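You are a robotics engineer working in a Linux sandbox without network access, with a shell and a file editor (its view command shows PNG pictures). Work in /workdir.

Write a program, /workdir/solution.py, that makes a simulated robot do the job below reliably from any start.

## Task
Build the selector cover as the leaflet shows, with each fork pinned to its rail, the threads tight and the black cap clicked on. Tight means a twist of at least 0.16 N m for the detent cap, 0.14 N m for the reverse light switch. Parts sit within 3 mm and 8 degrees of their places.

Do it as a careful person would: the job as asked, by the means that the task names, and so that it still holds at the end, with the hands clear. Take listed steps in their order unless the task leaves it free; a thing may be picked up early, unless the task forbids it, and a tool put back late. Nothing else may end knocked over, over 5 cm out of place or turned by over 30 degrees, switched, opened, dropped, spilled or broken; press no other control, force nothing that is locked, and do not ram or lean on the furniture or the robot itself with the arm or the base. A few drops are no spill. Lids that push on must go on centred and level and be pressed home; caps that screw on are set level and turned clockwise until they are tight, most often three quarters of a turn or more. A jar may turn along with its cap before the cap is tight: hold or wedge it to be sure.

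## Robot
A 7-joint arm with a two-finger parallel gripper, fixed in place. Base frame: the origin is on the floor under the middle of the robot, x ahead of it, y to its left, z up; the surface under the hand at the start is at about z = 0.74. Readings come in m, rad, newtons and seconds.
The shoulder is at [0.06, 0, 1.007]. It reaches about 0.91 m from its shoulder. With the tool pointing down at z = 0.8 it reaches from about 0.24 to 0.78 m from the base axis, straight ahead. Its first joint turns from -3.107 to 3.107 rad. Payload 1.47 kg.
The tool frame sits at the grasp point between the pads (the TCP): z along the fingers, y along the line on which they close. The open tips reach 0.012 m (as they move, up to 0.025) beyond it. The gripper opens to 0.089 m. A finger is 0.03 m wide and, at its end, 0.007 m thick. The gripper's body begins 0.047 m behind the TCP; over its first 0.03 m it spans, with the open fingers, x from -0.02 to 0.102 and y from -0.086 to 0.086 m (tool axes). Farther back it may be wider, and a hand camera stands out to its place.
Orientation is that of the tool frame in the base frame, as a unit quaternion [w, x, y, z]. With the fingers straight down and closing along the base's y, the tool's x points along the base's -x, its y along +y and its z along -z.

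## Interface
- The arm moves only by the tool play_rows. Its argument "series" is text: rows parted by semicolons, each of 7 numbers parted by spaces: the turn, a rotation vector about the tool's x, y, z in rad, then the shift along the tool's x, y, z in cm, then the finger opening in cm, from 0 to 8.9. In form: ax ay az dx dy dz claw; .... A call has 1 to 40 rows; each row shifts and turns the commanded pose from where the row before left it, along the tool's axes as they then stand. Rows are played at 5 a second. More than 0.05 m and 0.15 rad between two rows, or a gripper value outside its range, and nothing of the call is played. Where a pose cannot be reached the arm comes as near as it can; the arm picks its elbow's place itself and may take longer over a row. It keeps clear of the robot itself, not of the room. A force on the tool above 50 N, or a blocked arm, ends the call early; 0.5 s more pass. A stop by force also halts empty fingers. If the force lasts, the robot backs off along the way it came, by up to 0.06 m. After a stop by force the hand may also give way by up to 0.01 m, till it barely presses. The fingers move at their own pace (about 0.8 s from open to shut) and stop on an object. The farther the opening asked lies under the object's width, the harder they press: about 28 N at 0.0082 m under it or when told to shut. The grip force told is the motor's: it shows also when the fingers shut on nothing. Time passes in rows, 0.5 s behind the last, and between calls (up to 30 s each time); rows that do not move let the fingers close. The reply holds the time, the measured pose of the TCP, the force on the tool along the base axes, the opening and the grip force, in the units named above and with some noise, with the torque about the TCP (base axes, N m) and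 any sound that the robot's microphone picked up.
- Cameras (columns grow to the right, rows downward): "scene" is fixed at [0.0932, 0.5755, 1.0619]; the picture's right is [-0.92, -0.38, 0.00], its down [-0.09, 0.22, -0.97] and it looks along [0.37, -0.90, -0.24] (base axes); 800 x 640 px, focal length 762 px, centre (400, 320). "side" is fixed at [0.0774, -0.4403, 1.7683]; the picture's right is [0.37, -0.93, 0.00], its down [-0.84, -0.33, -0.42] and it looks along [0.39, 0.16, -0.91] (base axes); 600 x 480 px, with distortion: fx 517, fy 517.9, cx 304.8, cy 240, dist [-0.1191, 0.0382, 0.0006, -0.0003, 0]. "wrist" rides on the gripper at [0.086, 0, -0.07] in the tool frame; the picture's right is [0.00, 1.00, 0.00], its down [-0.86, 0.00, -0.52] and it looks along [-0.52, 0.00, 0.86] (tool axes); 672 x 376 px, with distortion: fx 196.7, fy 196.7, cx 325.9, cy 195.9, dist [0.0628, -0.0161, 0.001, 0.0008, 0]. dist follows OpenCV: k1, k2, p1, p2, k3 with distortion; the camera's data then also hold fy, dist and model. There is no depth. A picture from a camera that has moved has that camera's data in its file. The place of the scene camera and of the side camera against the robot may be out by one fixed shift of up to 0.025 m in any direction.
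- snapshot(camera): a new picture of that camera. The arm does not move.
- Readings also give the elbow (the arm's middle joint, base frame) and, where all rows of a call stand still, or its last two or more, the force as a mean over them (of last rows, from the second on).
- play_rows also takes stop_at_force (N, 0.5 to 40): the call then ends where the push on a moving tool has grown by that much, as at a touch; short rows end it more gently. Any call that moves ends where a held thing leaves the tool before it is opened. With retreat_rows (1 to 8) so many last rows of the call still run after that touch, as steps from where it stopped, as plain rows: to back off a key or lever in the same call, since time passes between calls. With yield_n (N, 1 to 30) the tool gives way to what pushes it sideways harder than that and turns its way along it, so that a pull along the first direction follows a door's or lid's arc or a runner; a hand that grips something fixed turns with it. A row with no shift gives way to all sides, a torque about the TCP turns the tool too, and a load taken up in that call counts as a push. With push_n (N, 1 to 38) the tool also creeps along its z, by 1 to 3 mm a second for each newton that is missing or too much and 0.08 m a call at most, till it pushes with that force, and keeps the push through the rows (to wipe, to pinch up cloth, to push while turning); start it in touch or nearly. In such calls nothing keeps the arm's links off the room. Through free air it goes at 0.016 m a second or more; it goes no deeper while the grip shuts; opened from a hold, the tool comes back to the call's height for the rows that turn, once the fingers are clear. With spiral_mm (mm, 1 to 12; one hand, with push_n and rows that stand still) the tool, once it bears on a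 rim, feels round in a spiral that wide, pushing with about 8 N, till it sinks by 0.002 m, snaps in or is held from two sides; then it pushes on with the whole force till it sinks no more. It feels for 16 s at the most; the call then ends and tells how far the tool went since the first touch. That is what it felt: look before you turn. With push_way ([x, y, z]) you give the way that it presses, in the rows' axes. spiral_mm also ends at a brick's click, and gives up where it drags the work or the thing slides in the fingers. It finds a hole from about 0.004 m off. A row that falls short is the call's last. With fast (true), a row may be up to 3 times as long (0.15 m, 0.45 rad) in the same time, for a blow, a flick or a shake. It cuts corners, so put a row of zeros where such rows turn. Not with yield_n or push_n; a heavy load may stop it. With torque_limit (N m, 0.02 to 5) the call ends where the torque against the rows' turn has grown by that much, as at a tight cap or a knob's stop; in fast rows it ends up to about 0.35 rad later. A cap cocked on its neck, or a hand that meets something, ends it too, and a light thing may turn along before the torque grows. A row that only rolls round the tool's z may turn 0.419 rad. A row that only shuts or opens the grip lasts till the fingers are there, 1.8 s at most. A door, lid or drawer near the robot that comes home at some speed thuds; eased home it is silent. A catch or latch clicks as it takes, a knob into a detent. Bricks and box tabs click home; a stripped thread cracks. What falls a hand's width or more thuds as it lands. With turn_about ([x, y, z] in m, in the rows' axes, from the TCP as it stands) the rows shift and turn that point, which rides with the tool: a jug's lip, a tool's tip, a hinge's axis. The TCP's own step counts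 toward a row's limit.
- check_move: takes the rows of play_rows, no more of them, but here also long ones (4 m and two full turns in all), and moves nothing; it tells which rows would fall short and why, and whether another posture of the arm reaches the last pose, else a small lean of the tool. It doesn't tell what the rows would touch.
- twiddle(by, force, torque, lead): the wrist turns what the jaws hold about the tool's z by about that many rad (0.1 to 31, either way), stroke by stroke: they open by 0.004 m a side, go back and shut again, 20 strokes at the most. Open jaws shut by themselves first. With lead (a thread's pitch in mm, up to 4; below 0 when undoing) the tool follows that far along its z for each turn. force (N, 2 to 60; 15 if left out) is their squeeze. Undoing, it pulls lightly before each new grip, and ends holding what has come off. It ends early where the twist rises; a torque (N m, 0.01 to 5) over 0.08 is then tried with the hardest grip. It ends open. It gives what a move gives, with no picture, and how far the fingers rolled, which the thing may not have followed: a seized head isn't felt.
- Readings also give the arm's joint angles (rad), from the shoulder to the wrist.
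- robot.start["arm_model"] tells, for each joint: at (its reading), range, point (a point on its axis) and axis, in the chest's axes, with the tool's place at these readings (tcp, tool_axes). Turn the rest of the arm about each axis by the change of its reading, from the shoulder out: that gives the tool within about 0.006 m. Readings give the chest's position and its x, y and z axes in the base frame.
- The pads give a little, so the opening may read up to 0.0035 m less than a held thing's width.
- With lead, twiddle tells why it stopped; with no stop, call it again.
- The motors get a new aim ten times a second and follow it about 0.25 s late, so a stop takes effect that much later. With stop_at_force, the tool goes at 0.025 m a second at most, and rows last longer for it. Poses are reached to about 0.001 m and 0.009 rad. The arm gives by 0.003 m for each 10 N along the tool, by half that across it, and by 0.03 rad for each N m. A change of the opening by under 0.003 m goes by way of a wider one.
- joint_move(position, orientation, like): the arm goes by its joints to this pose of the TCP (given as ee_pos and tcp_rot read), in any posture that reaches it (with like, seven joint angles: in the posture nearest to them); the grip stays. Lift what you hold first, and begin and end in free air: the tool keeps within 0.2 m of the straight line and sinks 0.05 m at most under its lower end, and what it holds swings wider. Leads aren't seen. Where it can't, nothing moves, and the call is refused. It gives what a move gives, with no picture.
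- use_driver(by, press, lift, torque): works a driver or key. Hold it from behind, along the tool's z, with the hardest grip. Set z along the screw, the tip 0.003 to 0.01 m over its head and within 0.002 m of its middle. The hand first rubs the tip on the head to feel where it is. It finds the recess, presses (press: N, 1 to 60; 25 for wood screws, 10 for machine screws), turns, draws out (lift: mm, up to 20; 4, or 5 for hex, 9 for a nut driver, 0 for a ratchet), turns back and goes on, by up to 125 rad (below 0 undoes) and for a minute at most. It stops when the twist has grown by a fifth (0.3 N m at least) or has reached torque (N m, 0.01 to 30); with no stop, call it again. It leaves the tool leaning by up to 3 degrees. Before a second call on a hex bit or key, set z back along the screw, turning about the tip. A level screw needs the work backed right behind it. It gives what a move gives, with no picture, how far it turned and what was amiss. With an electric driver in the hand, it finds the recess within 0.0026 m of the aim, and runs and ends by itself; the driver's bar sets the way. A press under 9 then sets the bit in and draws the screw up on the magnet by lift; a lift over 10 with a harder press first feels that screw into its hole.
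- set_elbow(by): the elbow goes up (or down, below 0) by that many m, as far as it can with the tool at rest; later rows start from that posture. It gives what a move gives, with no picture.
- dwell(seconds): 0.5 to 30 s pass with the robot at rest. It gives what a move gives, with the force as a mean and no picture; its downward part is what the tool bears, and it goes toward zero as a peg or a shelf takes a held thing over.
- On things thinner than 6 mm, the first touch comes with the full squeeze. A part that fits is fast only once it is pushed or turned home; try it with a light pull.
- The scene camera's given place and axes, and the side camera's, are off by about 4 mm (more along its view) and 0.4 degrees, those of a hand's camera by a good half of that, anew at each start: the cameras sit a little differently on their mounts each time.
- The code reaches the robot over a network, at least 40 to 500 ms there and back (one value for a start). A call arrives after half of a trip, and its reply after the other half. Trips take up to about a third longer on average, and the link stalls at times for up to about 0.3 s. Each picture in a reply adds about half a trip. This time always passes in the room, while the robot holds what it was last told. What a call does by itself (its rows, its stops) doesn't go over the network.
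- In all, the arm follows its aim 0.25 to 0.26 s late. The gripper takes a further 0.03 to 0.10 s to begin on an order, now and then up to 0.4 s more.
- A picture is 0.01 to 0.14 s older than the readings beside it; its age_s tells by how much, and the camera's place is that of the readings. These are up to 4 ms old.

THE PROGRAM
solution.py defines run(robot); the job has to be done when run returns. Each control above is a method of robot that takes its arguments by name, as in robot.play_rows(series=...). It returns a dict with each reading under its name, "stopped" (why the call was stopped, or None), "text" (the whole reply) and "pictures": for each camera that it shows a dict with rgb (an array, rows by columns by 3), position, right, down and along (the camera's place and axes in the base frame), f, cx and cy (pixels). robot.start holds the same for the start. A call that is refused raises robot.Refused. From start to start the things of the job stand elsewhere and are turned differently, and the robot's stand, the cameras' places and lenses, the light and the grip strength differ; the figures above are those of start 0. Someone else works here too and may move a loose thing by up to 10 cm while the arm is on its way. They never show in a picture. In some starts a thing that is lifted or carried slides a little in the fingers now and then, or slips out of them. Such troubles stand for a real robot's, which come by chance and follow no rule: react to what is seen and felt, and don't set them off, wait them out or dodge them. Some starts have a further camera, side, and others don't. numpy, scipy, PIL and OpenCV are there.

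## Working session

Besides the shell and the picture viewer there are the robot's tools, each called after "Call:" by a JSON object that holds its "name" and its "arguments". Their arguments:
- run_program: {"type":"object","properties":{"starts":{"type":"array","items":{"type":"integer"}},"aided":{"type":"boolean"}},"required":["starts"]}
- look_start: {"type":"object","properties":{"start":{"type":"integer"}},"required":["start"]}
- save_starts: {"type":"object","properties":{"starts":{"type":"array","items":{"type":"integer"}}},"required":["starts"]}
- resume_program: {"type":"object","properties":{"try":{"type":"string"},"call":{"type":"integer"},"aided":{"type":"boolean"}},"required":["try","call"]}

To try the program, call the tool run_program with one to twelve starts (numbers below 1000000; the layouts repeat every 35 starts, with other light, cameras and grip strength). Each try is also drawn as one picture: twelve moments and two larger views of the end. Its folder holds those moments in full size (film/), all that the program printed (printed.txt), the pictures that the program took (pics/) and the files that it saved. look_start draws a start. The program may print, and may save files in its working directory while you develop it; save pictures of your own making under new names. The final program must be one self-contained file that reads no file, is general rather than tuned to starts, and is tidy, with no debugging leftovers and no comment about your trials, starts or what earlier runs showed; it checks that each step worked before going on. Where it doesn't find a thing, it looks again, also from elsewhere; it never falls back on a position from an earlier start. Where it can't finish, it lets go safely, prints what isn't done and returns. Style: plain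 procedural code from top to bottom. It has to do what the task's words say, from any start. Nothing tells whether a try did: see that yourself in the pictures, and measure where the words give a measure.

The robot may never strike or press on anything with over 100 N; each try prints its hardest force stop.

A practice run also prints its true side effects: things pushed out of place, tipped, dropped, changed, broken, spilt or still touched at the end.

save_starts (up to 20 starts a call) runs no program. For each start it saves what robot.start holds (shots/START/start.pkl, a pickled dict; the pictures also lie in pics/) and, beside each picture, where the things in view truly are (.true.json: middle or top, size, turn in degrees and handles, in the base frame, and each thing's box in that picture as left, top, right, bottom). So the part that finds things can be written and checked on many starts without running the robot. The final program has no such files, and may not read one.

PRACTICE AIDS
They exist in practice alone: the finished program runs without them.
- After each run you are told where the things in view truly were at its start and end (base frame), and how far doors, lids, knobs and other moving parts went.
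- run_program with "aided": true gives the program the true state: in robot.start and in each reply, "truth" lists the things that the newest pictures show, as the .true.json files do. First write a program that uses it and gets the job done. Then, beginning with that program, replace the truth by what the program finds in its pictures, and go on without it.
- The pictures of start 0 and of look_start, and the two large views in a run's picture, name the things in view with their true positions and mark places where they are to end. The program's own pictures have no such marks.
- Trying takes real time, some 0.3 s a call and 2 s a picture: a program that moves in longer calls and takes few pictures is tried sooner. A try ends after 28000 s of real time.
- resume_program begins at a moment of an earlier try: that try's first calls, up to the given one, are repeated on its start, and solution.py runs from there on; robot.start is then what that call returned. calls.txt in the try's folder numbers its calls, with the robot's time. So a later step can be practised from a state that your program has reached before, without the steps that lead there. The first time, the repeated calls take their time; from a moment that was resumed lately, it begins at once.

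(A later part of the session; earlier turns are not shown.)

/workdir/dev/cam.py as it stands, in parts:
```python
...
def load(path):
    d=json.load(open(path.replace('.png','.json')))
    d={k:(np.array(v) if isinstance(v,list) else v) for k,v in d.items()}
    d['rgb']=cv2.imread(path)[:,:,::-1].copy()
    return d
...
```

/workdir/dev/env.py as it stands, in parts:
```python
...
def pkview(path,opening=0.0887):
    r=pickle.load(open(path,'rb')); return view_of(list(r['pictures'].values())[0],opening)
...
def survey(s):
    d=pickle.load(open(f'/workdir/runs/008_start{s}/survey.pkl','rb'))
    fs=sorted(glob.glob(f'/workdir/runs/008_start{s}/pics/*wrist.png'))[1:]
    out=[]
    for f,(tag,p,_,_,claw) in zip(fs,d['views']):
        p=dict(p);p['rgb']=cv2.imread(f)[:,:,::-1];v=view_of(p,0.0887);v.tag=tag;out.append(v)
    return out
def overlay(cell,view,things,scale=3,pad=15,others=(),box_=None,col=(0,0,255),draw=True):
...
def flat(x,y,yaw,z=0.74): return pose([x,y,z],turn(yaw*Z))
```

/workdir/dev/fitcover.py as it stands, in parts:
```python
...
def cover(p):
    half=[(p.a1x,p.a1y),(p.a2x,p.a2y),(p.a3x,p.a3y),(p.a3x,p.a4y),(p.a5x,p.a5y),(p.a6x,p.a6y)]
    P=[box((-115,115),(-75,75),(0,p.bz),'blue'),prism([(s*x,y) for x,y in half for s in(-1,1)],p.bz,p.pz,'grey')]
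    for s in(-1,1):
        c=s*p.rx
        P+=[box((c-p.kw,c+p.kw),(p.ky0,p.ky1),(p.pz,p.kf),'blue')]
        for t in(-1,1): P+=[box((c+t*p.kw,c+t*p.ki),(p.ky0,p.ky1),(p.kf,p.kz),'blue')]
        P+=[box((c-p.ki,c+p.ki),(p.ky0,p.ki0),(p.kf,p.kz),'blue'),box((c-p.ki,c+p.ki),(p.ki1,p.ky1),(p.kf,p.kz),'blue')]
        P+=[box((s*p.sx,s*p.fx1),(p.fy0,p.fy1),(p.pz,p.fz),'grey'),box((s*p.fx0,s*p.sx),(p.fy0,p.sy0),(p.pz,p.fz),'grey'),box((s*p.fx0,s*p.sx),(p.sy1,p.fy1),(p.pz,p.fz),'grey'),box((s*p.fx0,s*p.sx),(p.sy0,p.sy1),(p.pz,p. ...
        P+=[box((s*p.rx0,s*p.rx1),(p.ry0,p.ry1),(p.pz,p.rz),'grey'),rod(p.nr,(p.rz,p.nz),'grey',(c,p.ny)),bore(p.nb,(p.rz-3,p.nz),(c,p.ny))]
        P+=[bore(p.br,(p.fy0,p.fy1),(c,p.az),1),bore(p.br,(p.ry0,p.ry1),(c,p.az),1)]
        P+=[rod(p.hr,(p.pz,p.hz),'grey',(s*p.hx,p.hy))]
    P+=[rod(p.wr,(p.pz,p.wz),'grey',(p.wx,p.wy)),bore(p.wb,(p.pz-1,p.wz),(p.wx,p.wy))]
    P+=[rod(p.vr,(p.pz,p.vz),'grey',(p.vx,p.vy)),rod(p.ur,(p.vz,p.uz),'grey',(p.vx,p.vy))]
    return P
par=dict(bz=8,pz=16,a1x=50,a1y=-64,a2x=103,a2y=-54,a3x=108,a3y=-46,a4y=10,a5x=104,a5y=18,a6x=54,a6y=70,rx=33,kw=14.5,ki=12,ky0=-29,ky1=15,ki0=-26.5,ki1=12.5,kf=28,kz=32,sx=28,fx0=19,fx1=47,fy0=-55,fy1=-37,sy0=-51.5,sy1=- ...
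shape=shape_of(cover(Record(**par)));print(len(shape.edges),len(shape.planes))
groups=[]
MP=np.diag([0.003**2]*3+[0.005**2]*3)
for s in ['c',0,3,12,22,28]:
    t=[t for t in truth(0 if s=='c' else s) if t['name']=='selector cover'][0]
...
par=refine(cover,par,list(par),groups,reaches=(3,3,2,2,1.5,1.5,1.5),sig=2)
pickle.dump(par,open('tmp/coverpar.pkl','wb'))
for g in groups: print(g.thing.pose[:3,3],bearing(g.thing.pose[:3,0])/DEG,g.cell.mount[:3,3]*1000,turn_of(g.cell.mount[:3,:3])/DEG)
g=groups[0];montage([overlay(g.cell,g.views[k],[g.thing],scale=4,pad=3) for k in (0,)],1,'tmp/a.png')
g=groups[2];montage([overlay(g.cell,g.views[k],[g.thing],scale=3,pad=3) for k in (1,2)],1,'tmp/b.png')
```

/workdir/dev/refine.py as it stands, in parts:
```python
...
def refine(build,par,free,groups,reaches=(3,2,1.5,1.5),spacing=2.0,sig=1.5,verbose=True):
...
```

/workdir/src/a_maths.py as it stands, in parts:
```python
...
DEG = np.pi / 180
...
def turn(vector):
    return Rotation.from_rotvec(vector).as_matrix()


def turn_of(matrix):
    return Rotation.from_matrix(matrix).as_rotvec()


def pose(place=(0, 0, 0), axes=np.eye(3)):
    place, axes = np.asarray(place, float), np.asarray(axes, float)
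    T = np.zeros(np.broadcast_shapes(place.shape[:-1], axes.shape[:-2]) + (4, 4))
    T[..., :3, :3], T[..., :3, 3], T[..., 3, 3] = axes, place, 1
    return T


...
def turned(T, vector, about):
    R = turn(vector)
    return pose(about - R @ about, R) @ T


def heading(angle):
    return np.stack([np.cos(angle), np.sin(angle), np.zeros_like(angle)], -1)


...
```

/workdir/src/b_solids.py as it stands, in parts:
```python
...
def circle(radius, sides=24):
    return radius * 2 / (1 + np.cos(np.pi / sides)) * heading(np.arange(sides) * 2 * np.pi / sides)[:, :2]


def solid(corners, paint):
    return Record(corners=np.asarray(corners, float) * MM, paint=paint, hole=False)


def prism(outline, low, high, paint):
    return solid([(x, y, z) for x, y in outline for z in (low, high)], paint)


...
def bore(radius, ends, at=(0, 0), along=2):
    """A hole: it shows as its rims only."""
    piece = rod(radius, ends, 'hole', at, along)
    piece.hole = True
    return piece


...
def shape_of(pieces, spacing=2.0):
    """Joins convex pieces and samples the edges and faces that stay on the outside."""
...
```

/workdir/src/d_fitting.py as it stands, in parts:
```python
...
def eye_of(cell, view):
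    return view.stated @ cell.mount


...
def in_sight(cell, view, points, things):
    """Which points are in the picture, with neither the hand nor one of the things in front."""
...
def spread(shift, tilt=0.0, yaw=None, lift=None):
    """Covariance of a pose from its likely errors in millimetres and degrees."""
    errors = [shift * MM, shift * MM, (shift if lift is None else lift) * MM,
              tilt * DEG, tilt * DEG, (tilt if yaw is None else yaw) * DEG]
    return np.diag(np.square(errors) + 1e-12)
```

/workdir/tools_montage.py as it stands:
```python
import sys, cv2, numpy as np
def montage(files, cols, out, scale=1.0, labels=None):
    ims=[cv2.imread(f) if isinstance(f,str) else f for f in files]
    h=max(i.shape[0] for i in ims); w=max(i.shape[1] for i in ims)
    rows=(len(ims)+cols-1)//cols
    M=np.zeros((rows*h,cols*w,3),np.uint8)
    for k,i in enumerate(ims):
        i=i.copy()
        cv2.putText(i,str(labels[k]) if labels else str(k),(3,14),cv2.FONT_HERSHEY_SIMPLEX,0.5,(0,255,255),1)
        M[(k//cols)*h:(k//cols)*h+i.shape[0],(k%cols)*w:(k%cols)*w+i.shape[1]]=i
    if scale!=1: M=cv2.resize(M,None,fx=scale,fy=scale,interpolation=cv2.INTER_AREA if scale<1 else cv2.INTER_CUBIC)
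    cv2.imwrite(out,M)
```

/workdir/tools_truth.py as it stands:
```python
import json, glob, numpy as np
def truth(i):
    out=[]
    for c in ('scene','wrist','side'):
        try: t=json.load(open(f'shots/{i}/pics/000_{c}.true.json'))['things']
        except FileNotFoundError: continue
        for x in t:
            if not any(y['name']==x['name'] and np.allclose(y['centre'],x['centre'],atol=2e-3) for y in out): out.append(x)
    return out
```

View /workdir/tmp/a.png

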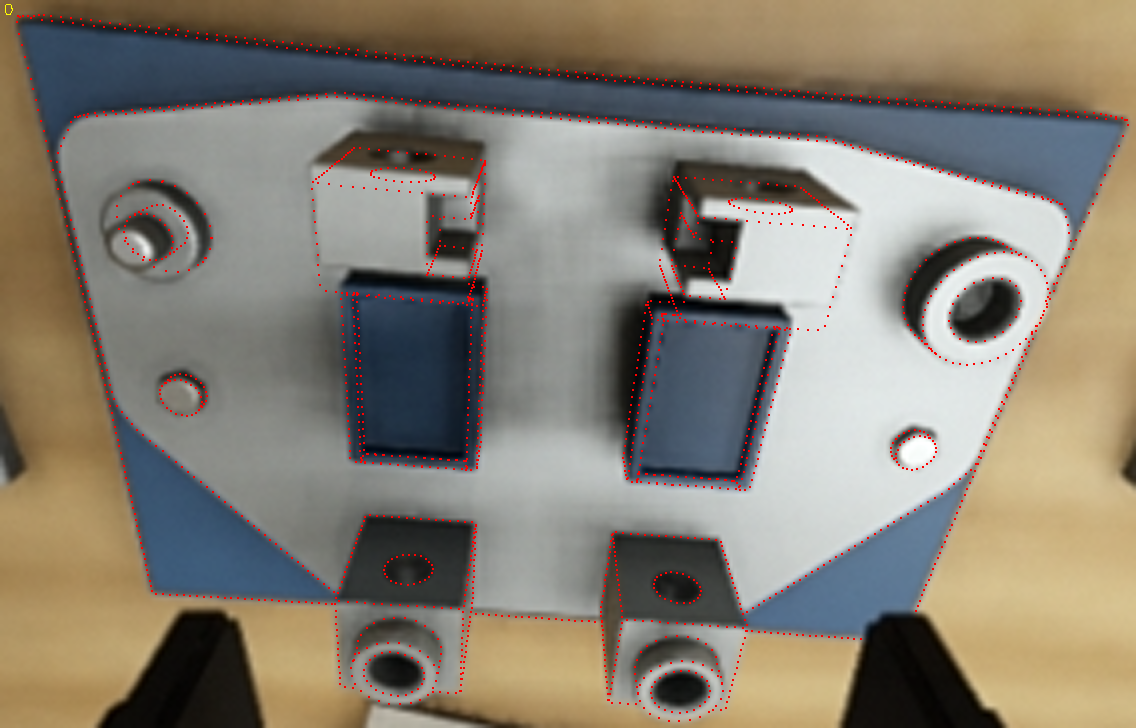

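View /workdir/tmp/b.png

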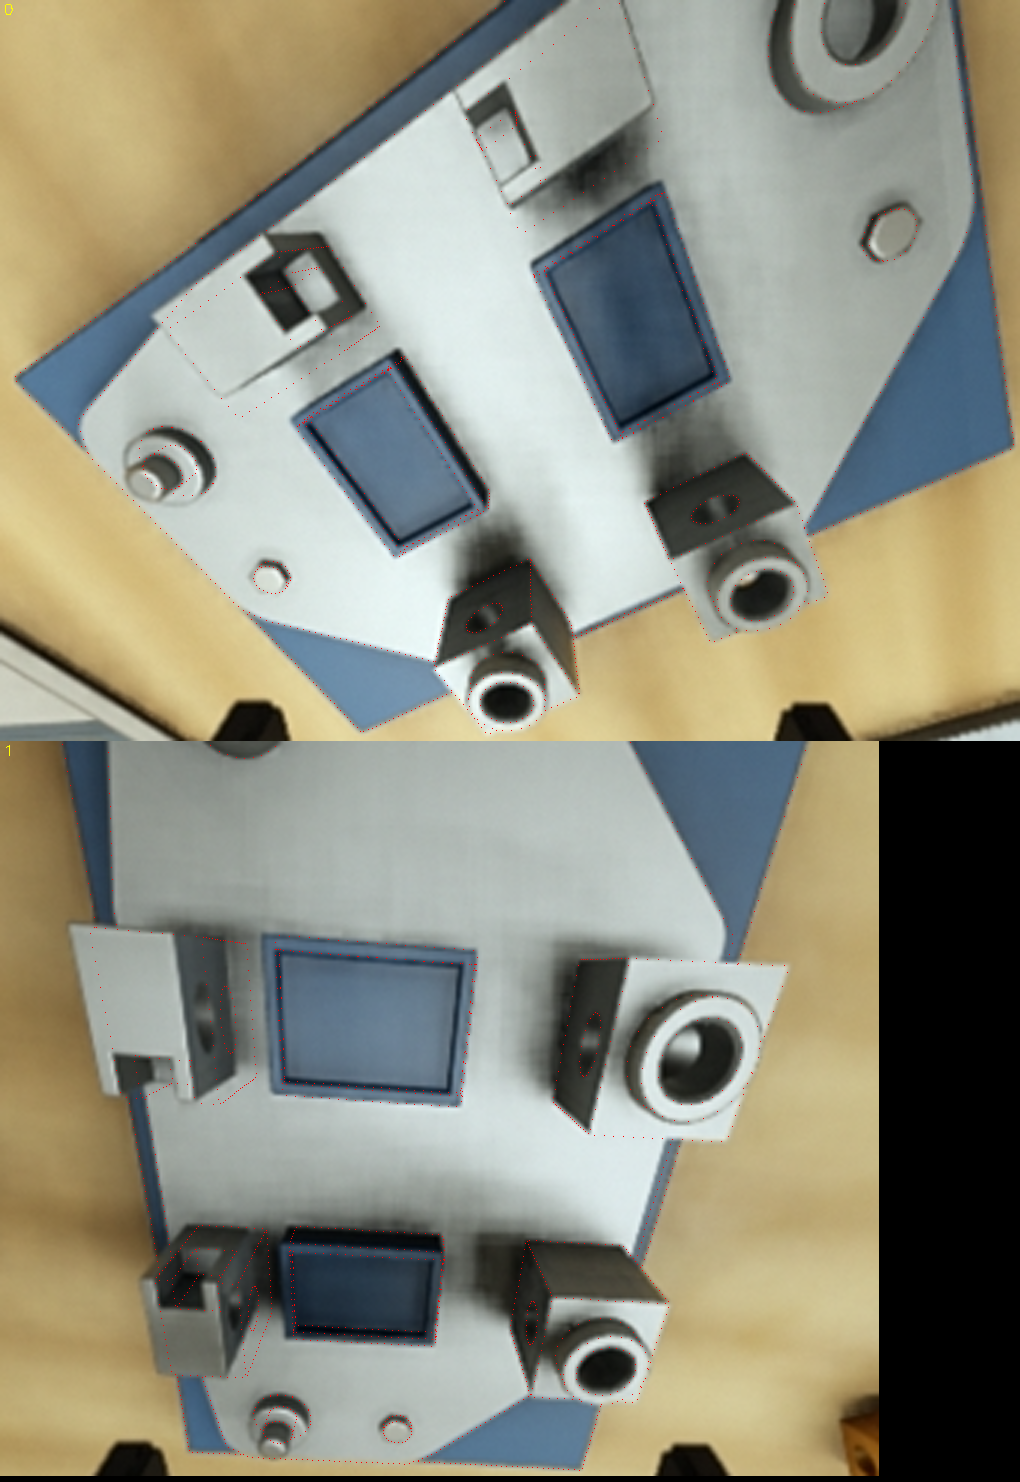

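```bash
cd /workdir; python - <<'E'
s=open('dev/fitcover.py').read()
s=s.replace("shape=shape_of(cover(Record(**par)))","par=pickle.load(open('tmp/coverpar.pkl','rb'));par.update(fy0=-62,fy1=-44,fx0=19,fx1=49,fz=54,sy0=-58.3,sy1=-47.7,sx=27.5,sz=36,ky0=-33.2,ky1=13.9,ki0=-30.8,ki1=11.5,vz=22,uz=33,ur=4.5)\nshape=shape_of(cover(Record(**par)))")
s=s.replace("pickle.dump(par,open('tmp/coverpar.pkl','wb'))","pickle.dump(par,open('tmp/coverpar2.pkl','wb'))")
s=s.replace("P+=[rod(p.hr,(p.pz,p.hz),'grey',(s*p.hx,p.hy))]","P+=[prism(p.hr*heading(np.arange(30,390,60)*DEG)[:,:2]+(s*p.hx,p.hy),p.pz,p.hz,'grey')]")
s=s.replace("MP=np.diag([0.003**2]*3","MP=np.diag([0.002**2,0.002**2,0.005**2]").replace("for s in ['c',0,3,12,22,28]","for s in ['c',0,1,3,12,22,28]")
s=s.replace("g=groups[2];montage([overlay(g.cell,g.views[k],[g.thing],scale=3,pad=3) for k in (1,2)],1,'tmp/b.png')","g=groups[3];montage([overlay(g.cell,g.views[k],[g.thing],scale=4,pad=3) for k in (2,)],1,'tmp/b.png')")
open('dev/fitcover.py','w').write(s)
E
python dev/fitcover.py | tail -10
```

```text
reach 1.5 [0.77 0.78 0.79 0.79 0.79 0.82 0.78]
reach 1.5 [0.77 0.78 0.79 0.79 0.79 0.82 0.78]
bz=11.25, pz=18.33, a1x=51.98(0.4), a1y=-67.71, a2x=103.79(0.3), a2y=-58.72, a3x=109.67, a3y=-51.50(0.3), a4y=5.96(0.4), a5x=106.07(0.3), a5y=13.93(0.4), a6x=55.83, a6y=67.79, rx=34.05, kw=15.33, ki=12.85, ky0=-33.34, ky1=11.37, ki0=-30.85, ki1=11.40, kf=26.76, kz=30.88, sx=27.78, fx0=20.28, fx1=47.68, fy0=-61.78, fy1=-44.21, sy0=-58.51, sy1=-47.53, fz=53.53, sz=34.30(0.2), rx0=18.99, rx1=49.11, ry0=36.07, ry1=64.23, rz=53.76, nr=10.08, nz=62.12, ny=50.02, nb=7.04, br=6.13, az=40.32, hr=5.21, hz=21.57(0.2), hx=91.65, hy=2.14, wr=12.67, wz=29.73, wx=-89.99, wy=-37.99, wb=7.27, vr=9.98, vz=25.66, vx=90.10, vy=-38.01, ur=4.71, uz=35.00(0.2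)
[ 0.524  -0.3352  0.74  ] -94.41077015977929 [-0.758  -1.3465 -5.7365] [ 0.2215  0.1222 -0.3299]
[ 0.524  -0.3353  0.74  ] -94.22970261320124 [-0.7694 -1.5128 -5.8523] [ 0.1032  0.1533 -0.5056]
[0.5171 0.1718 0.74  ] 53.80854219579362 [-0.5812  1.2865  2.5428] [-0.0477  0.353  -0.0204]
[0.6484 0.2174 0.74  ] 48.24982864640656 [-1.6333 -1.5341  0.4145] [-0.2631  0.0599 -0.4615]
[0.5333 0.2237 0.74  ] -138.72682984989814 [1.346  1.1571 0.7208] [ 0.052   0.028  -0.0594]
[ 0.4653 -0.1295  0.74  ] 49.440674601658934 [ 0.082   2.6229 -0.695 ] [-0.0904  0.1348  0.2158]
[0.6891 0.216  0.74  ] -130.05805520135456 [-1.9217 -0.7532 -6.6766] [0.0502 0.1813 0.1181]
```

View /workdir/tmp/b.png

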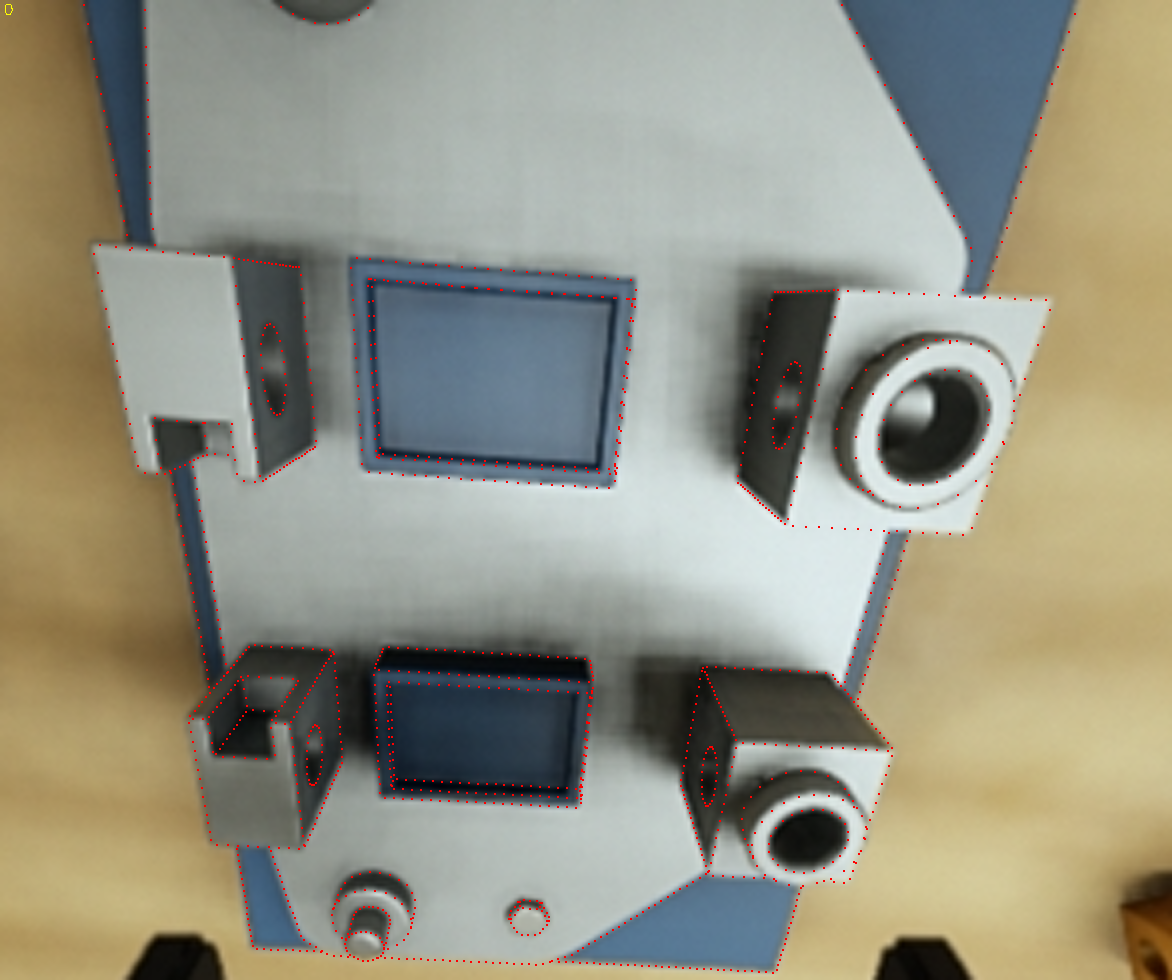

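```bash
cd /workdir
ls runs/006_start0/*.pkl runs/007_start0/*.pkl runs/007_start6/*.pkl runs/007_start34/*.pkl | sed 's/runs\///; s/.pkl//' | tr '\n' ' '
```

```text
006_start0/big_shift_fork_above 006_start0/big_shift_fork_at 006_start0/big_shift_fork_held 006_start0/big_shift_fork_show0 006_start0/big_shift_fork_show1 006_start0/big_shift_fork_show2 006_start0/breather_cap_above 006_start0/breather_cap_at 006_start0/breather_cap_held 006_start0/breather_cap_show0 006_start0/breather_cap_show1 006_start0/breather_cap_show2 006_start0/detent_cap_above 006_start0/detent_cap_at 006_start0/detent_cap_held 006_start0/detent_cap_show0 006_start0/detent_cap_show1 006_start0/detent_cap_show2 006_start0/detent_plunger_above 006_start0/detent_plunger_at 006_start0/detent_plunger_held 006_start0/detent_plunger_show0 006_start0/detent_plunger_show1 006_start0/detent_plunger_show2 006_start0/detent_spring_above 006_start0/detent_spring_at 006_start0/detent_spring_held 006_start0/detent_spring_show0 006_start0/detent_spring_show1 006_start0/detent_spring_show2 006_start0/fork_pin_above 006_start0/fork_pin_at 006_start0/fork_pin_held 006_start0/fork_pin_show0 006_start0/fork_pin_show1 006_start0/fork_pin_show2 006_start0/interlock_plunger_above 006_start0/interlock_plunger_at 006_start0/interlock_plunger_held 006_start0/interlock_plunger_show0 006_start0/interlock_plunger_show1 006_start0/interlock_plunger_show2 006_start0/reverse_light_switch_above 006_start0/reverse_light_switch_at 006_start0/reverse_light_switch_held 006_start0/reverse_light_switch_show0 006_start0/reverse_light_switch_show1 006_start0/reverse_light_switch_show2 006_start0/selector_rail_above 006_start0/selector_rail_at 006_start0/selector_rail_held 006_start0/selector_rail_show0 006_start0/selector_rail_show1 006_start0/selector_rail_show2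 007_start0/big_shift_fork_above 007_start0/big_shift_fork_at 007_start0/big_shift_fork_held 007_start0/big_shift_fork_show0 007_start0/big_shift_fork_show1 007_start0/big_shift_fork_show2 007_start0/big_shift_fork_show3 007_start0/big_shift_fork_show4 007_start0/interlock_plunger_above 007_start0/interlock_plunger_at 007_start0/interlock_plunger_held 007_start0/interlock_plunger_show0 007_start0/interlock_plunger_show1 007_start0/interlock_plunger_show2 007_start0/interlock_plunger_show3 007_start0/interlock_plunger_show4 007_start0/selector_rail_above 007_start0/selector_rail_at 007_start0/selector_rail_held 007_start0/selector_rail_show0 007_start0/selector_rail_show1 007_start0/selector_rail_show2 007_start0/selector_rail_show3 007_start0/selector_rail_show4 007_start34/breather_cap_above 007_start34/breather_cap_at 007_start34/breather_cap_held 007_start34/breather_cap_show0 007_start34/breather_cap_show1 007_start34/breather_cap_show2 007_start34/breather_cap_show3 007_start34/breather_cap_show4 007_start34/detent_spring_above 007_start34/detent_spring_at 007_start34/detent_spring_held 007_start34/detent_spring_show0 007_start34/detent_spring_show1 007_start34/detent_spring_show2 007_start34/detent_spring_show3 007_start34/detent_spring_show4 007_start34/selector_rail_above 007_start34/selector_rail_at 007_start34/selector_rail_held 007_start34/selector_rail_show0 007_start34/selector_rail_show1 007_start34/selector_rail_show2 007_start34/selector_rail_show3 007_start34/selector_rail_show4 007_start6/detent_cap_above 007_start6/detent_cap_at 007_start6/detent_cap_held 007_start6/detent_cap_show0 007_start6/detent_cap_show1 007_start6/detent_cap_show2 007_start6/detent_cap_show3 007_start6/detent_cap_show4 007_start6/reverse_light_switch_above 007_start6/reverse_light_switch_at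 007_start6/reverse_light_switch_held 007_start6/reverse_light_switch_show0 007_start6/reverse_light_switch_show1 007_start6/reverse_light_switch_show2 007_start6/reverse_light_switch_show3 007_start6/reverse_light_switch_show4 007_start6/small_shift_fork_above 007_start6/small_shift_fork_at 007_start6/small_shift_fork_held 007_start6/small_shift_fork_show0 007_start6/small_shift_fork_show1 007_start6/small_shift_fork_show2 007_start6/small_shift_fork_show3 007_start6/small_shift_fork_show4 
```

```bash
cd /workdir; cat > dev/v4.py <<'E'
exec(open('/workdir/dev/env.py').read())
import cam
def planeview(f,half=35,res=5,plane='auto',cz=20):
    """scene close-up rectified on a plane through the TCP that faces the camera most (tool x-z or y-z)"""
    r=pickle.load(open(f,'rb'))
    p=list(r['pictures'].values())[0]
    return r,p
r,p=planeview('runs/006_start0/fork_pin_show0.pkl');print(r.keys(),p['position'],p['rgb'].shape)
ims=[];lab=[]
for f in ['006_start0/fork_pin_show0','006_start0/detent_plunger_show0','007_start34/detent_spring_show0','007_start6/detent_cap_show0','007_start6/reverse_light_switch_show0','007_start6/reverse_light_switch_show2','007_start34/breather_cap_show0','007_start0/interlock_plunger_show1','007_start0/big_shift_fork_show0','007_start0/big_shift_fork_show2','007_start6/small_shift_fork_show0','007_start6/small_shift_fork_show2']:
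    r,p=planeview('runs/'+f+'.pkl');ims.append(np.ascontiguousarray(p['rgb'][170:520,240:560,::-1]));lab.append(f.split('/')[1])
montage(ims,4,'tmp/a.png',labels=lab)
E
python dev/v4.py
```

```text
dict_keys(['stopped', 'text', 'taken', 'truth', 'pictures']) [0.0932 0.5755 1.0619] (640, 800, 3)
```

View /workdir/tmp/a.png

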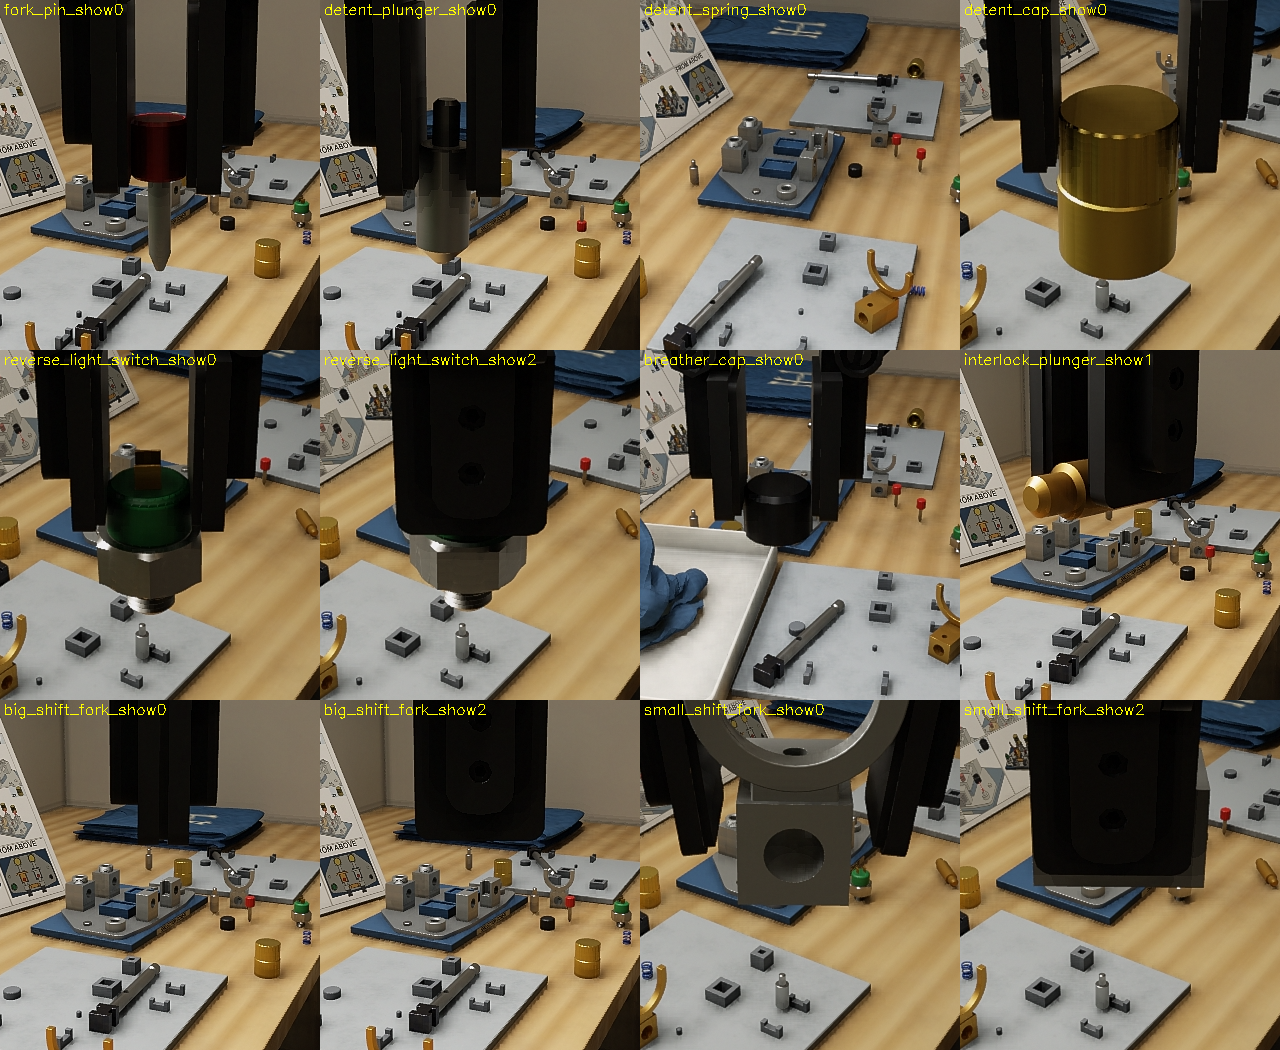

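```bash
cd /workdir; cat > dev/v4.py <<'E'
exec(open('/workdir/dev/env.py').read())
def P(f): return list(pickle.load(open('runs/'+f+'.pkl','rb'))['pictures'].values())[0]
ims=[];lab=[]
for f in ['007_start34/selector_rail_show%d'%k for k in (0,1,2,3)]+['007_start6/small_shift_fork_show%d'%k for k in (1,3)]+['006_start0/big_shift_fork_show%d'%k for k in (0,1)]+['006_start0/detent_spring_show0']:
    im=P(f)['rgb'][40:520,80:720,::-1];im=np.clip((im/255.)**0.6*255,0,255).astype(np.uint8);ims.append(im);lab.append(f.split('/')[1])
montage(ims,3,'tmp/a.png',labels=lab,scale=0.7)
E
python dev/v4.py
```

```text
(no output)
```

View /workdir/tmp/a.png

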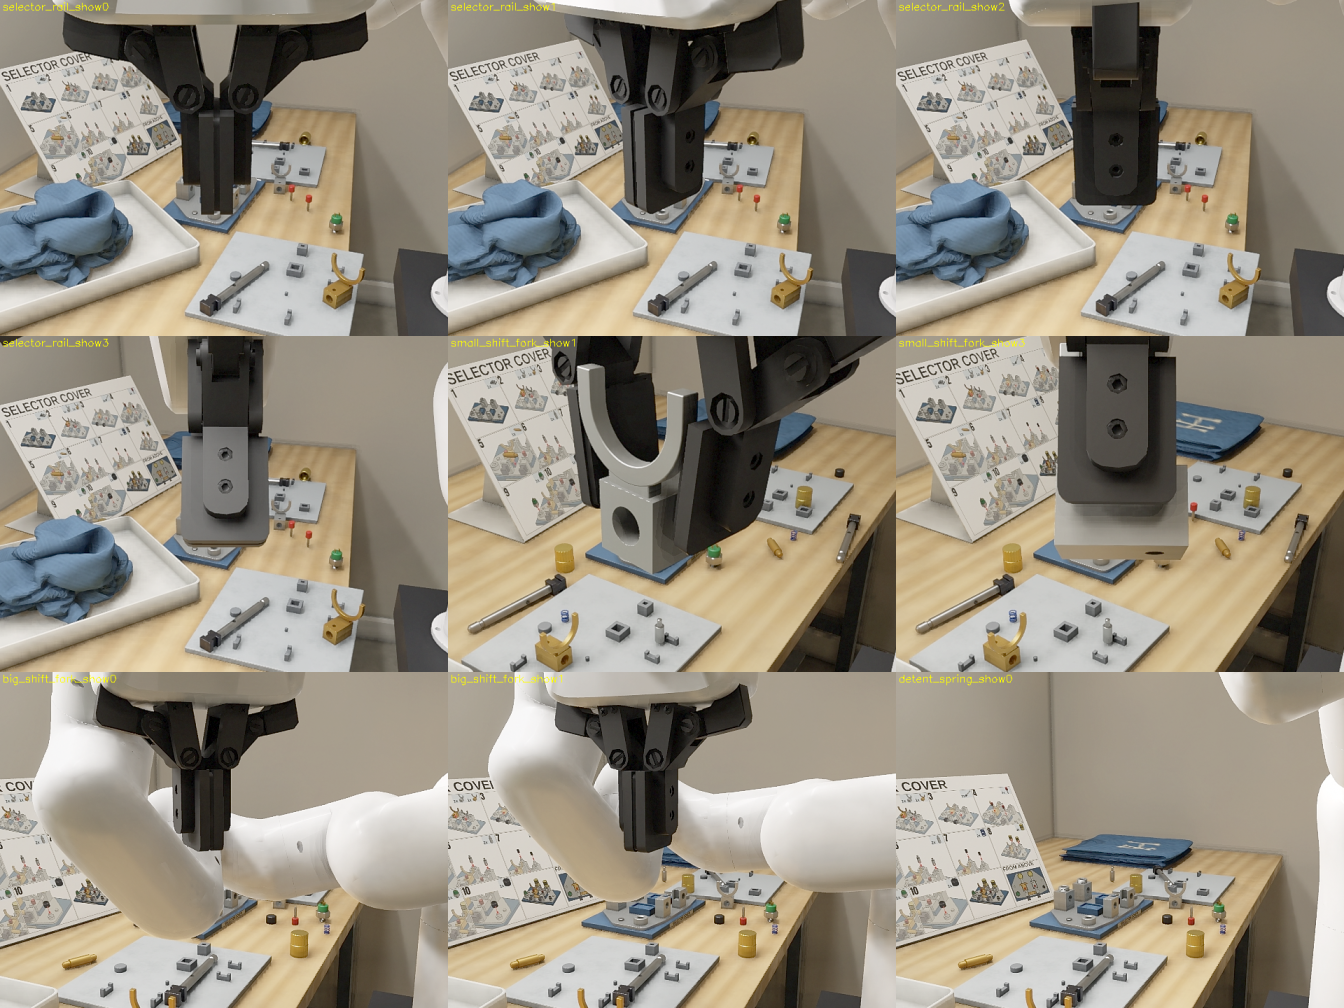

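```bash
cd /workdir; cat > dev/parts.py <<'E'
exec(open('/workdir/dev/refine.py').read())
def lathe(profile,paint,at=(0,0),along=2):
    return solid([np.insert(p+at,along,z) for r,z in profile for p in circle(r)],paint)
def fork(p):
    P=[box((-p.hw,p.hw),(-19,19),(0,p.hz),'body'),box((-p.nw,p.nw),(p.y0,p.y1),(p.hz,p.zc-p.ro+2),'body'),bore(p.br,(-19,19),(0,p.bz),1),bore(p.pr,(0,p.hz),(0,p.py))]
    A=np.linspace(np.pi,2*np.pi,13)
    for a,b in zip(A,A[1:]):
        P.append(solid([(r*np.cos(t),y,p.zc+r*np.sin(t)) for r in(p.ri,p.ro) for t in(a,b) for y in(p.y0,p.y1)],'body'))
    for s in(-1,1): P.append(box((s*p.ri,s*p.ro),(p.y0,p.y1),(p.zc,p.top),'body'))
    return P
def rail(p):
    return [rod(p.r,(0,p.g0),'steel',along=1),rod(p.gr,(p.g0,p.g1),'steel',along=1),lathe([(p.r,p.g1),(p.r,p.t0),(p.tr,p.t1)],'steel',along=1),bore(p.pr,(-5.6,5.6),(0,p.py)),
      box((-p.hx,p.hx),(p.h1,0),(-p.hz,p.hz),'black'),box((-p.wx,p.wx),(p.h2,p.h1),(-p.wz,p.wz),'black'),box((-p.hx,p.hx),(p.h3,p.h2),(-p.hz,p.hz),'black')]
def pin(p): return [lathe([(p.tr,0),(p.r,p.tz),(p.r,p.hz)],'steel'),rod(p.hr,(p.hz,35),'red')]
def plunger(p): return [lathe([(p.tr,0),(p.r,p.tz),(p.r,p.hz)],'steel'),rod(p.sr,(p.hz,38),'steel')]
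def cap(p): return [rod(p.r,(0,p.mz),'gold'),rod(p.r2,(p.mz,38),'gold')]
def breather(p): return [rod(p.r,(0,p.h),'black')]
def spring(p): return [rod(p.r,(0,p.h),'blue')]
def interlock(p): return [lathe([(p.r0,-p.b1),(p.r,-p.b0),(p.r,p.b0),(p.r0,p.b1)],'gold')]+[lathe([(p.e,s*p.b1),(p.e,s*p.e0),(p.e1,s*27)],'gold') for s in(-1,1)]
def switch(p): return [rod(p.r,(0,p.z0),'steel'),prism(p.hr*heading(np.arange(0,360,60)*DEG)[:,:2],p.z0,p.z1,'steel'),rod(p.gr,(p.z1,p.z2),'green')]+[box((s*p.bx-0.5,s*p.bx+0.5),(-p.by,p.by),(p.z2,40),'gold') for s in(-1,1)]
PARS={'big shift fork':(fork,dict(hw=12,hz=26,nw=7,y0=13,y1=19,zc=56,ro=28,ri=23,top=63,br=6.2,bz=13,pr=2.7,py=-9)),
'small shift fork':(fork,dict(hw=12,hz=26,nw=7,y0=13,y1=19,zc=50,ro=22,ri=17,top=57,br=6.2,bz=13,pr=2.7,py=-9)),
'selector rail':(rail,dict(r=6,g0=109,g1=115,gr=4.5,t0=125,t1=129,tr=3.5,pr=2.7,py=42,hx=10,hz=9,h1=-8,h2=-18,h3=-26,wx=6,wz=8.9)),
'fork pin':(pin,dict(tr=1,r=2.5,tz=4,hz=21,hr=6.5)),'detent plunger':(plunger,dict(tr=1.5,r=6,tz=5,hz=28,sr=3)),
'detent cap':(cap,dict(r=14,r2=14.2,mz=19)),'breather cap':(breather,dict(r=10,h=15)),'detent spring':(spring,dict(r=5.5,h=16)),
'interlock plunger':(interlock,dict(r=7,r0=5.5,b0=15.5,b1=17,e=5,e0=25.5,e1=3.5)),
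'reverse light switch':(switch,dict(r=6,z0=10,hr=13.85,z1=20,gr=10,z2=32,bx=4,by=3))}
def mounts():
    if os.path.exists('/workdir/tmp/mounts.pkl'): return pickle.load(open('/workdir/tmp/mounts.pkl','rb'))
def from_truth(t,shape):
    R=turn(t['yaw']*DEG*Z)
    if t['name']=='interlock plunger': R=R@turn(np.pi/2*Y)
    return pose(np.array(t['centre'])-R@shape.middle,R)
def near(cell,views,p,n=6,far=0.3):
    ok=[(np.linalg.norm(eye_of(cell,v)[:3,3]-p),k) for k,v in enumerate(views) if in_sight(cell,v,p[None],[])[0]]
    return [views[k] for d,k in sorted(ok)[:n] if d<far]
E
cat > dev/mkmounts.py <<'E'
exec(open('/workdir/dev/fitcover.py').read().split('par=dict(')[0])
par=pickle.load(open('tmp/coverpar2.pkl','rb'));par.update(ki1=8.85)
shape=shape_of(cover(Record(**par)));out={}
MP=np.diag([0.002**2,0.002**2,0.005**2]+[0.005**2]*3)
for s in [0,1,3,8,12,13,15,17,22,28,32]:
    t=[t for t in truth(s) if t['name']=='selector cover'][0]
    cell=Record(mount=np.eye(4));th=Record(shape=shape,pose=flat(*t['centre'][:2],t['yaw']*DEG))
    V=survey(s);views=[v for v in V if np.linalg.norm(v.stated[:3,3]-t['centre'])<0.28]
    sup=fit(cell,views,th,spread(3,0,2,0),mount_play=MP,reaches=(6,4,3,2,1.5,1.5))
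    print(s,len(views),round(sup,2),cell.mount[:3,3]*1000,turn_of(cell.mount[:3,:3])/DEG);out[s]=(cell.mount,th.pose)
pickle.dump(out,open('tmp/mounts.pkl','wb'))
E
python dev/mkmounts.py
cat > dev/fitparts.py <<'E'
exec(open('/workdir/dev/parts.py').read())
M=mounts();S={s:survey(s) for s in [0,1,3,12,22,28,32]}
S[0]+=[pkview(f,0.0887) for f in glob.glob('runs/00[67]_start0/*_above.pkl')][:0]
ims=[];out={}
for name in sys.argv[1:] or PARS:
    build,par=PARS[name];shape=shape_of(build(Record(**par)),1.5);groups=[]
    for s,V in S.items():
        cell=Record(mount=M[s][0])
        for t in truth(s):
            if t['name']!=name or t['tilt']>3: continue
            best=None
            for flip in ([0,1] if 'fork' in name[-4:] or 'rail' in name else [0]):
                th=Record(shape=shape,pose=turned(from_truth(t,shape),flip*np.pi*Z,np.array(t['centre'])))
                views=near(cell,V,np.array(t['centre']))
                if len(views)<3: continue
                pl=spread(1,1 if 'rail' in name else 0.01,2,0.5)
                sup=fit(cell,views,th,pl,reaches=(3,2,1.5))
                if best is None or sup>best[0]: best=(sup,flip,Record(cell=cell,views=views,thing=th,others=[],play=pl,mount_play=None))
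            if best: groups.append(best[2]);print(s,best[1],round(best[0],2),end='; ')
    print();print(name);out[name]=refine(build,par,list(par),groups[:8],reaches=(2,2,1.5,1.5,1.5),spacing=1.5,verbose=False)
    print({k:round(float(v),1) for k,v in out[name].items()})
    for g in groups[:3]:
        im=overlay(g.cell,g.views[0],[g.thing],scale=6 if 'rail' not in name else 3,pad=4);ims.append(im[:330,:440])
pickle.dump(out,open('tmp/partpar.pkl','wb'))
montage(ims[:9],3,'tmp/a.png');
if len(ims)>9: montage([i[:230,:220] for i in ims[9:]],6,'tmp/b.png')
E
time python dev/fitparts.py
```

```text
0 8 0.79 [-0.6604 -1.5891 -5.8586] [ 0.0789  0.082  -0.319 ]
1 9 0.79 [-0.3671  1.4186  2.6147] [0.0037 0.2437 0.1378]
3 8 0.8 [-1.5023 -1.5365  0.4169] [-0.2682 -0.0268 -0.2426]
8 8 0.82 [1.5415 1.5699 3.7277] [ 0.0996 -0.0153 -0.1487]
12 9 0.8 [1.3474 1.2146 0.7576] [ 0.0707  0.0158 -0.0092]
13 8 0.82 [ 0.7054 -1.6485 -1.5618] [ 0.1182  0.0035 -0.2551]
15 6 0.65 [-1.0987 -0.0129 -1.2727] [ 0.094   0.107  -0.2316]
17 7 0.79 [-0.2922  0.2552 -3.7587] [0.1169 0.0473 0.0276]
22 10 0.82 [ 0.0159  2.8477 -0.645 ] [-0.0067  0.1825  0.1116]
28 8 0.79 [-2.0615 -0.5331 -6.614 ] [0.1309 0.2509 0.0202]
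32 8 0.78 [ 1.8579 -0.0246  3.1496] [-0.1361  0.1324 -0.042 ]
0 0 0.67; 1 0 0.54; 12 0 0.55; 28 0 0.59; 32 0 0.64; 
big shift fork
{'hw': 12.0, 'hz': 23.9, 'nw': 7.6, 'y0': 12.3, 'y1': 17.8, 'zc': 53.8, 'ro': 27.8, 'ri': 22.3, 'top': 62.7, 'br': 6.0, 'bz': 11.9, 'pr': 2.3, 'py': -10.0}
0 0 0.55; 1 0 0.5; 3 0 0.59; 12 0 0.59; 32 0 0.17; 
small shift fork
{'hw': 12.1, 'hz': 24.1, 'nw': 7.5, 'y0': 12.3, 'y1': 17.9, 'zc': 48.1, 'ro': 21.8, 'ri': 16.2, 'top': 56.8, 'br': 6.1, 'bz': 12.3, 'pr': 2.3, 'py': -9.9}
0 0 0.71; 0 0 0.65; 1 0 0.65; 12 0 0.67; 28 0 0.64; 32 0 0.67; 32 0 0.6; 
selector rail
{'r': 6.0, 'g0': 108.6, 'g1': 115.6, 'gr': 5.2, 't0': 127.2, 't1': 130.1, 'tr': 3.2, 'pr': 2.6, 'py': 41.2, 'hx': 9.7, 'hz': 8.5, 'h1': -7.8, 'h2': -17.0, 'h3': -24.7, 'wx': 5.9, 'wz': 8.5}
0 0 0.64; 1 0 0.6; 3 0 0.61; 3 0 0.61; 12 0 0.63; 28 0 0.65; 28 0 0.58; 32 0 0.67; 
fork pin
{'tr': 0.4, 'r': 2.3, 'tz': 4.4, 'hz': 23.7, 'hr': 6.2}
0 0 0.65; 0 0 0.73; 1 0 0.71; 1 0 0.66; 3 0 0.65; 12 0 0.71; 12 0 0.63; 22 0 0.74; 22 0 0.7; 28 0 0.73; 28 0 0.62; 32 0 0.69; 32 0 0.73; 
detent plunger
{'tr': 1.1, 'r': 5.8, 'tz': 4.9, 'hz': 28.2, 'sr': 2.8}
0 0 0.62; 0 0 0.64; 1 0 0.62; 1 0 0.64; 3 0 0.61; 3 0 0.63; 12 0 0.65; 22 0 0.67; 28 0 0.53; 32 0 0.66; 32 0 0.65; 
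detent cap
{'r': 14.3, 'r2': 13.7, 'mz': 18.5}
0 0 0.56; 22 0 0.63; 28 0 0.57; 32 0 0.56; 
breather cap
{'r': 9.6, 'h': 13.0}
0 0 0.48; 1 0 0.42; 1 0 0.47; 3 0 0.41; 3 0 0.47; 12 0 0.51; 12 0 0.48; 22 0 0.53; 22 0 0.45; 28 0 0.44; 28 0 0.48; 32 0 0.5; 32 0 0.46; 
detent spring
{'r': 4.8, 'h': 14.1}
0 0 0.7; 1 0 0.74; 12 0 0.69; 22 0 0.78; 
interlock plunger
{'r': 6.9, 'r0': 5.0, 'b0': 16.0, 'b1': 17.2, 'e': 4.9, 'e0': 25.1, 'e1': 2.8}
3 0 0.58; 22 0 0.69; 28 0 0.61; 32 0 0.61; 
reverse light switch
{'r': 5.1, 'z0': 10.5, 'hr': 13.7, 'z1': 22.0, 'gr': 9.7, 'z2': 32.7, 'bx': 4.0, 'by': 2.8}
real	0m20.147s
user	0m21.553s
sys	0m0.470s
```

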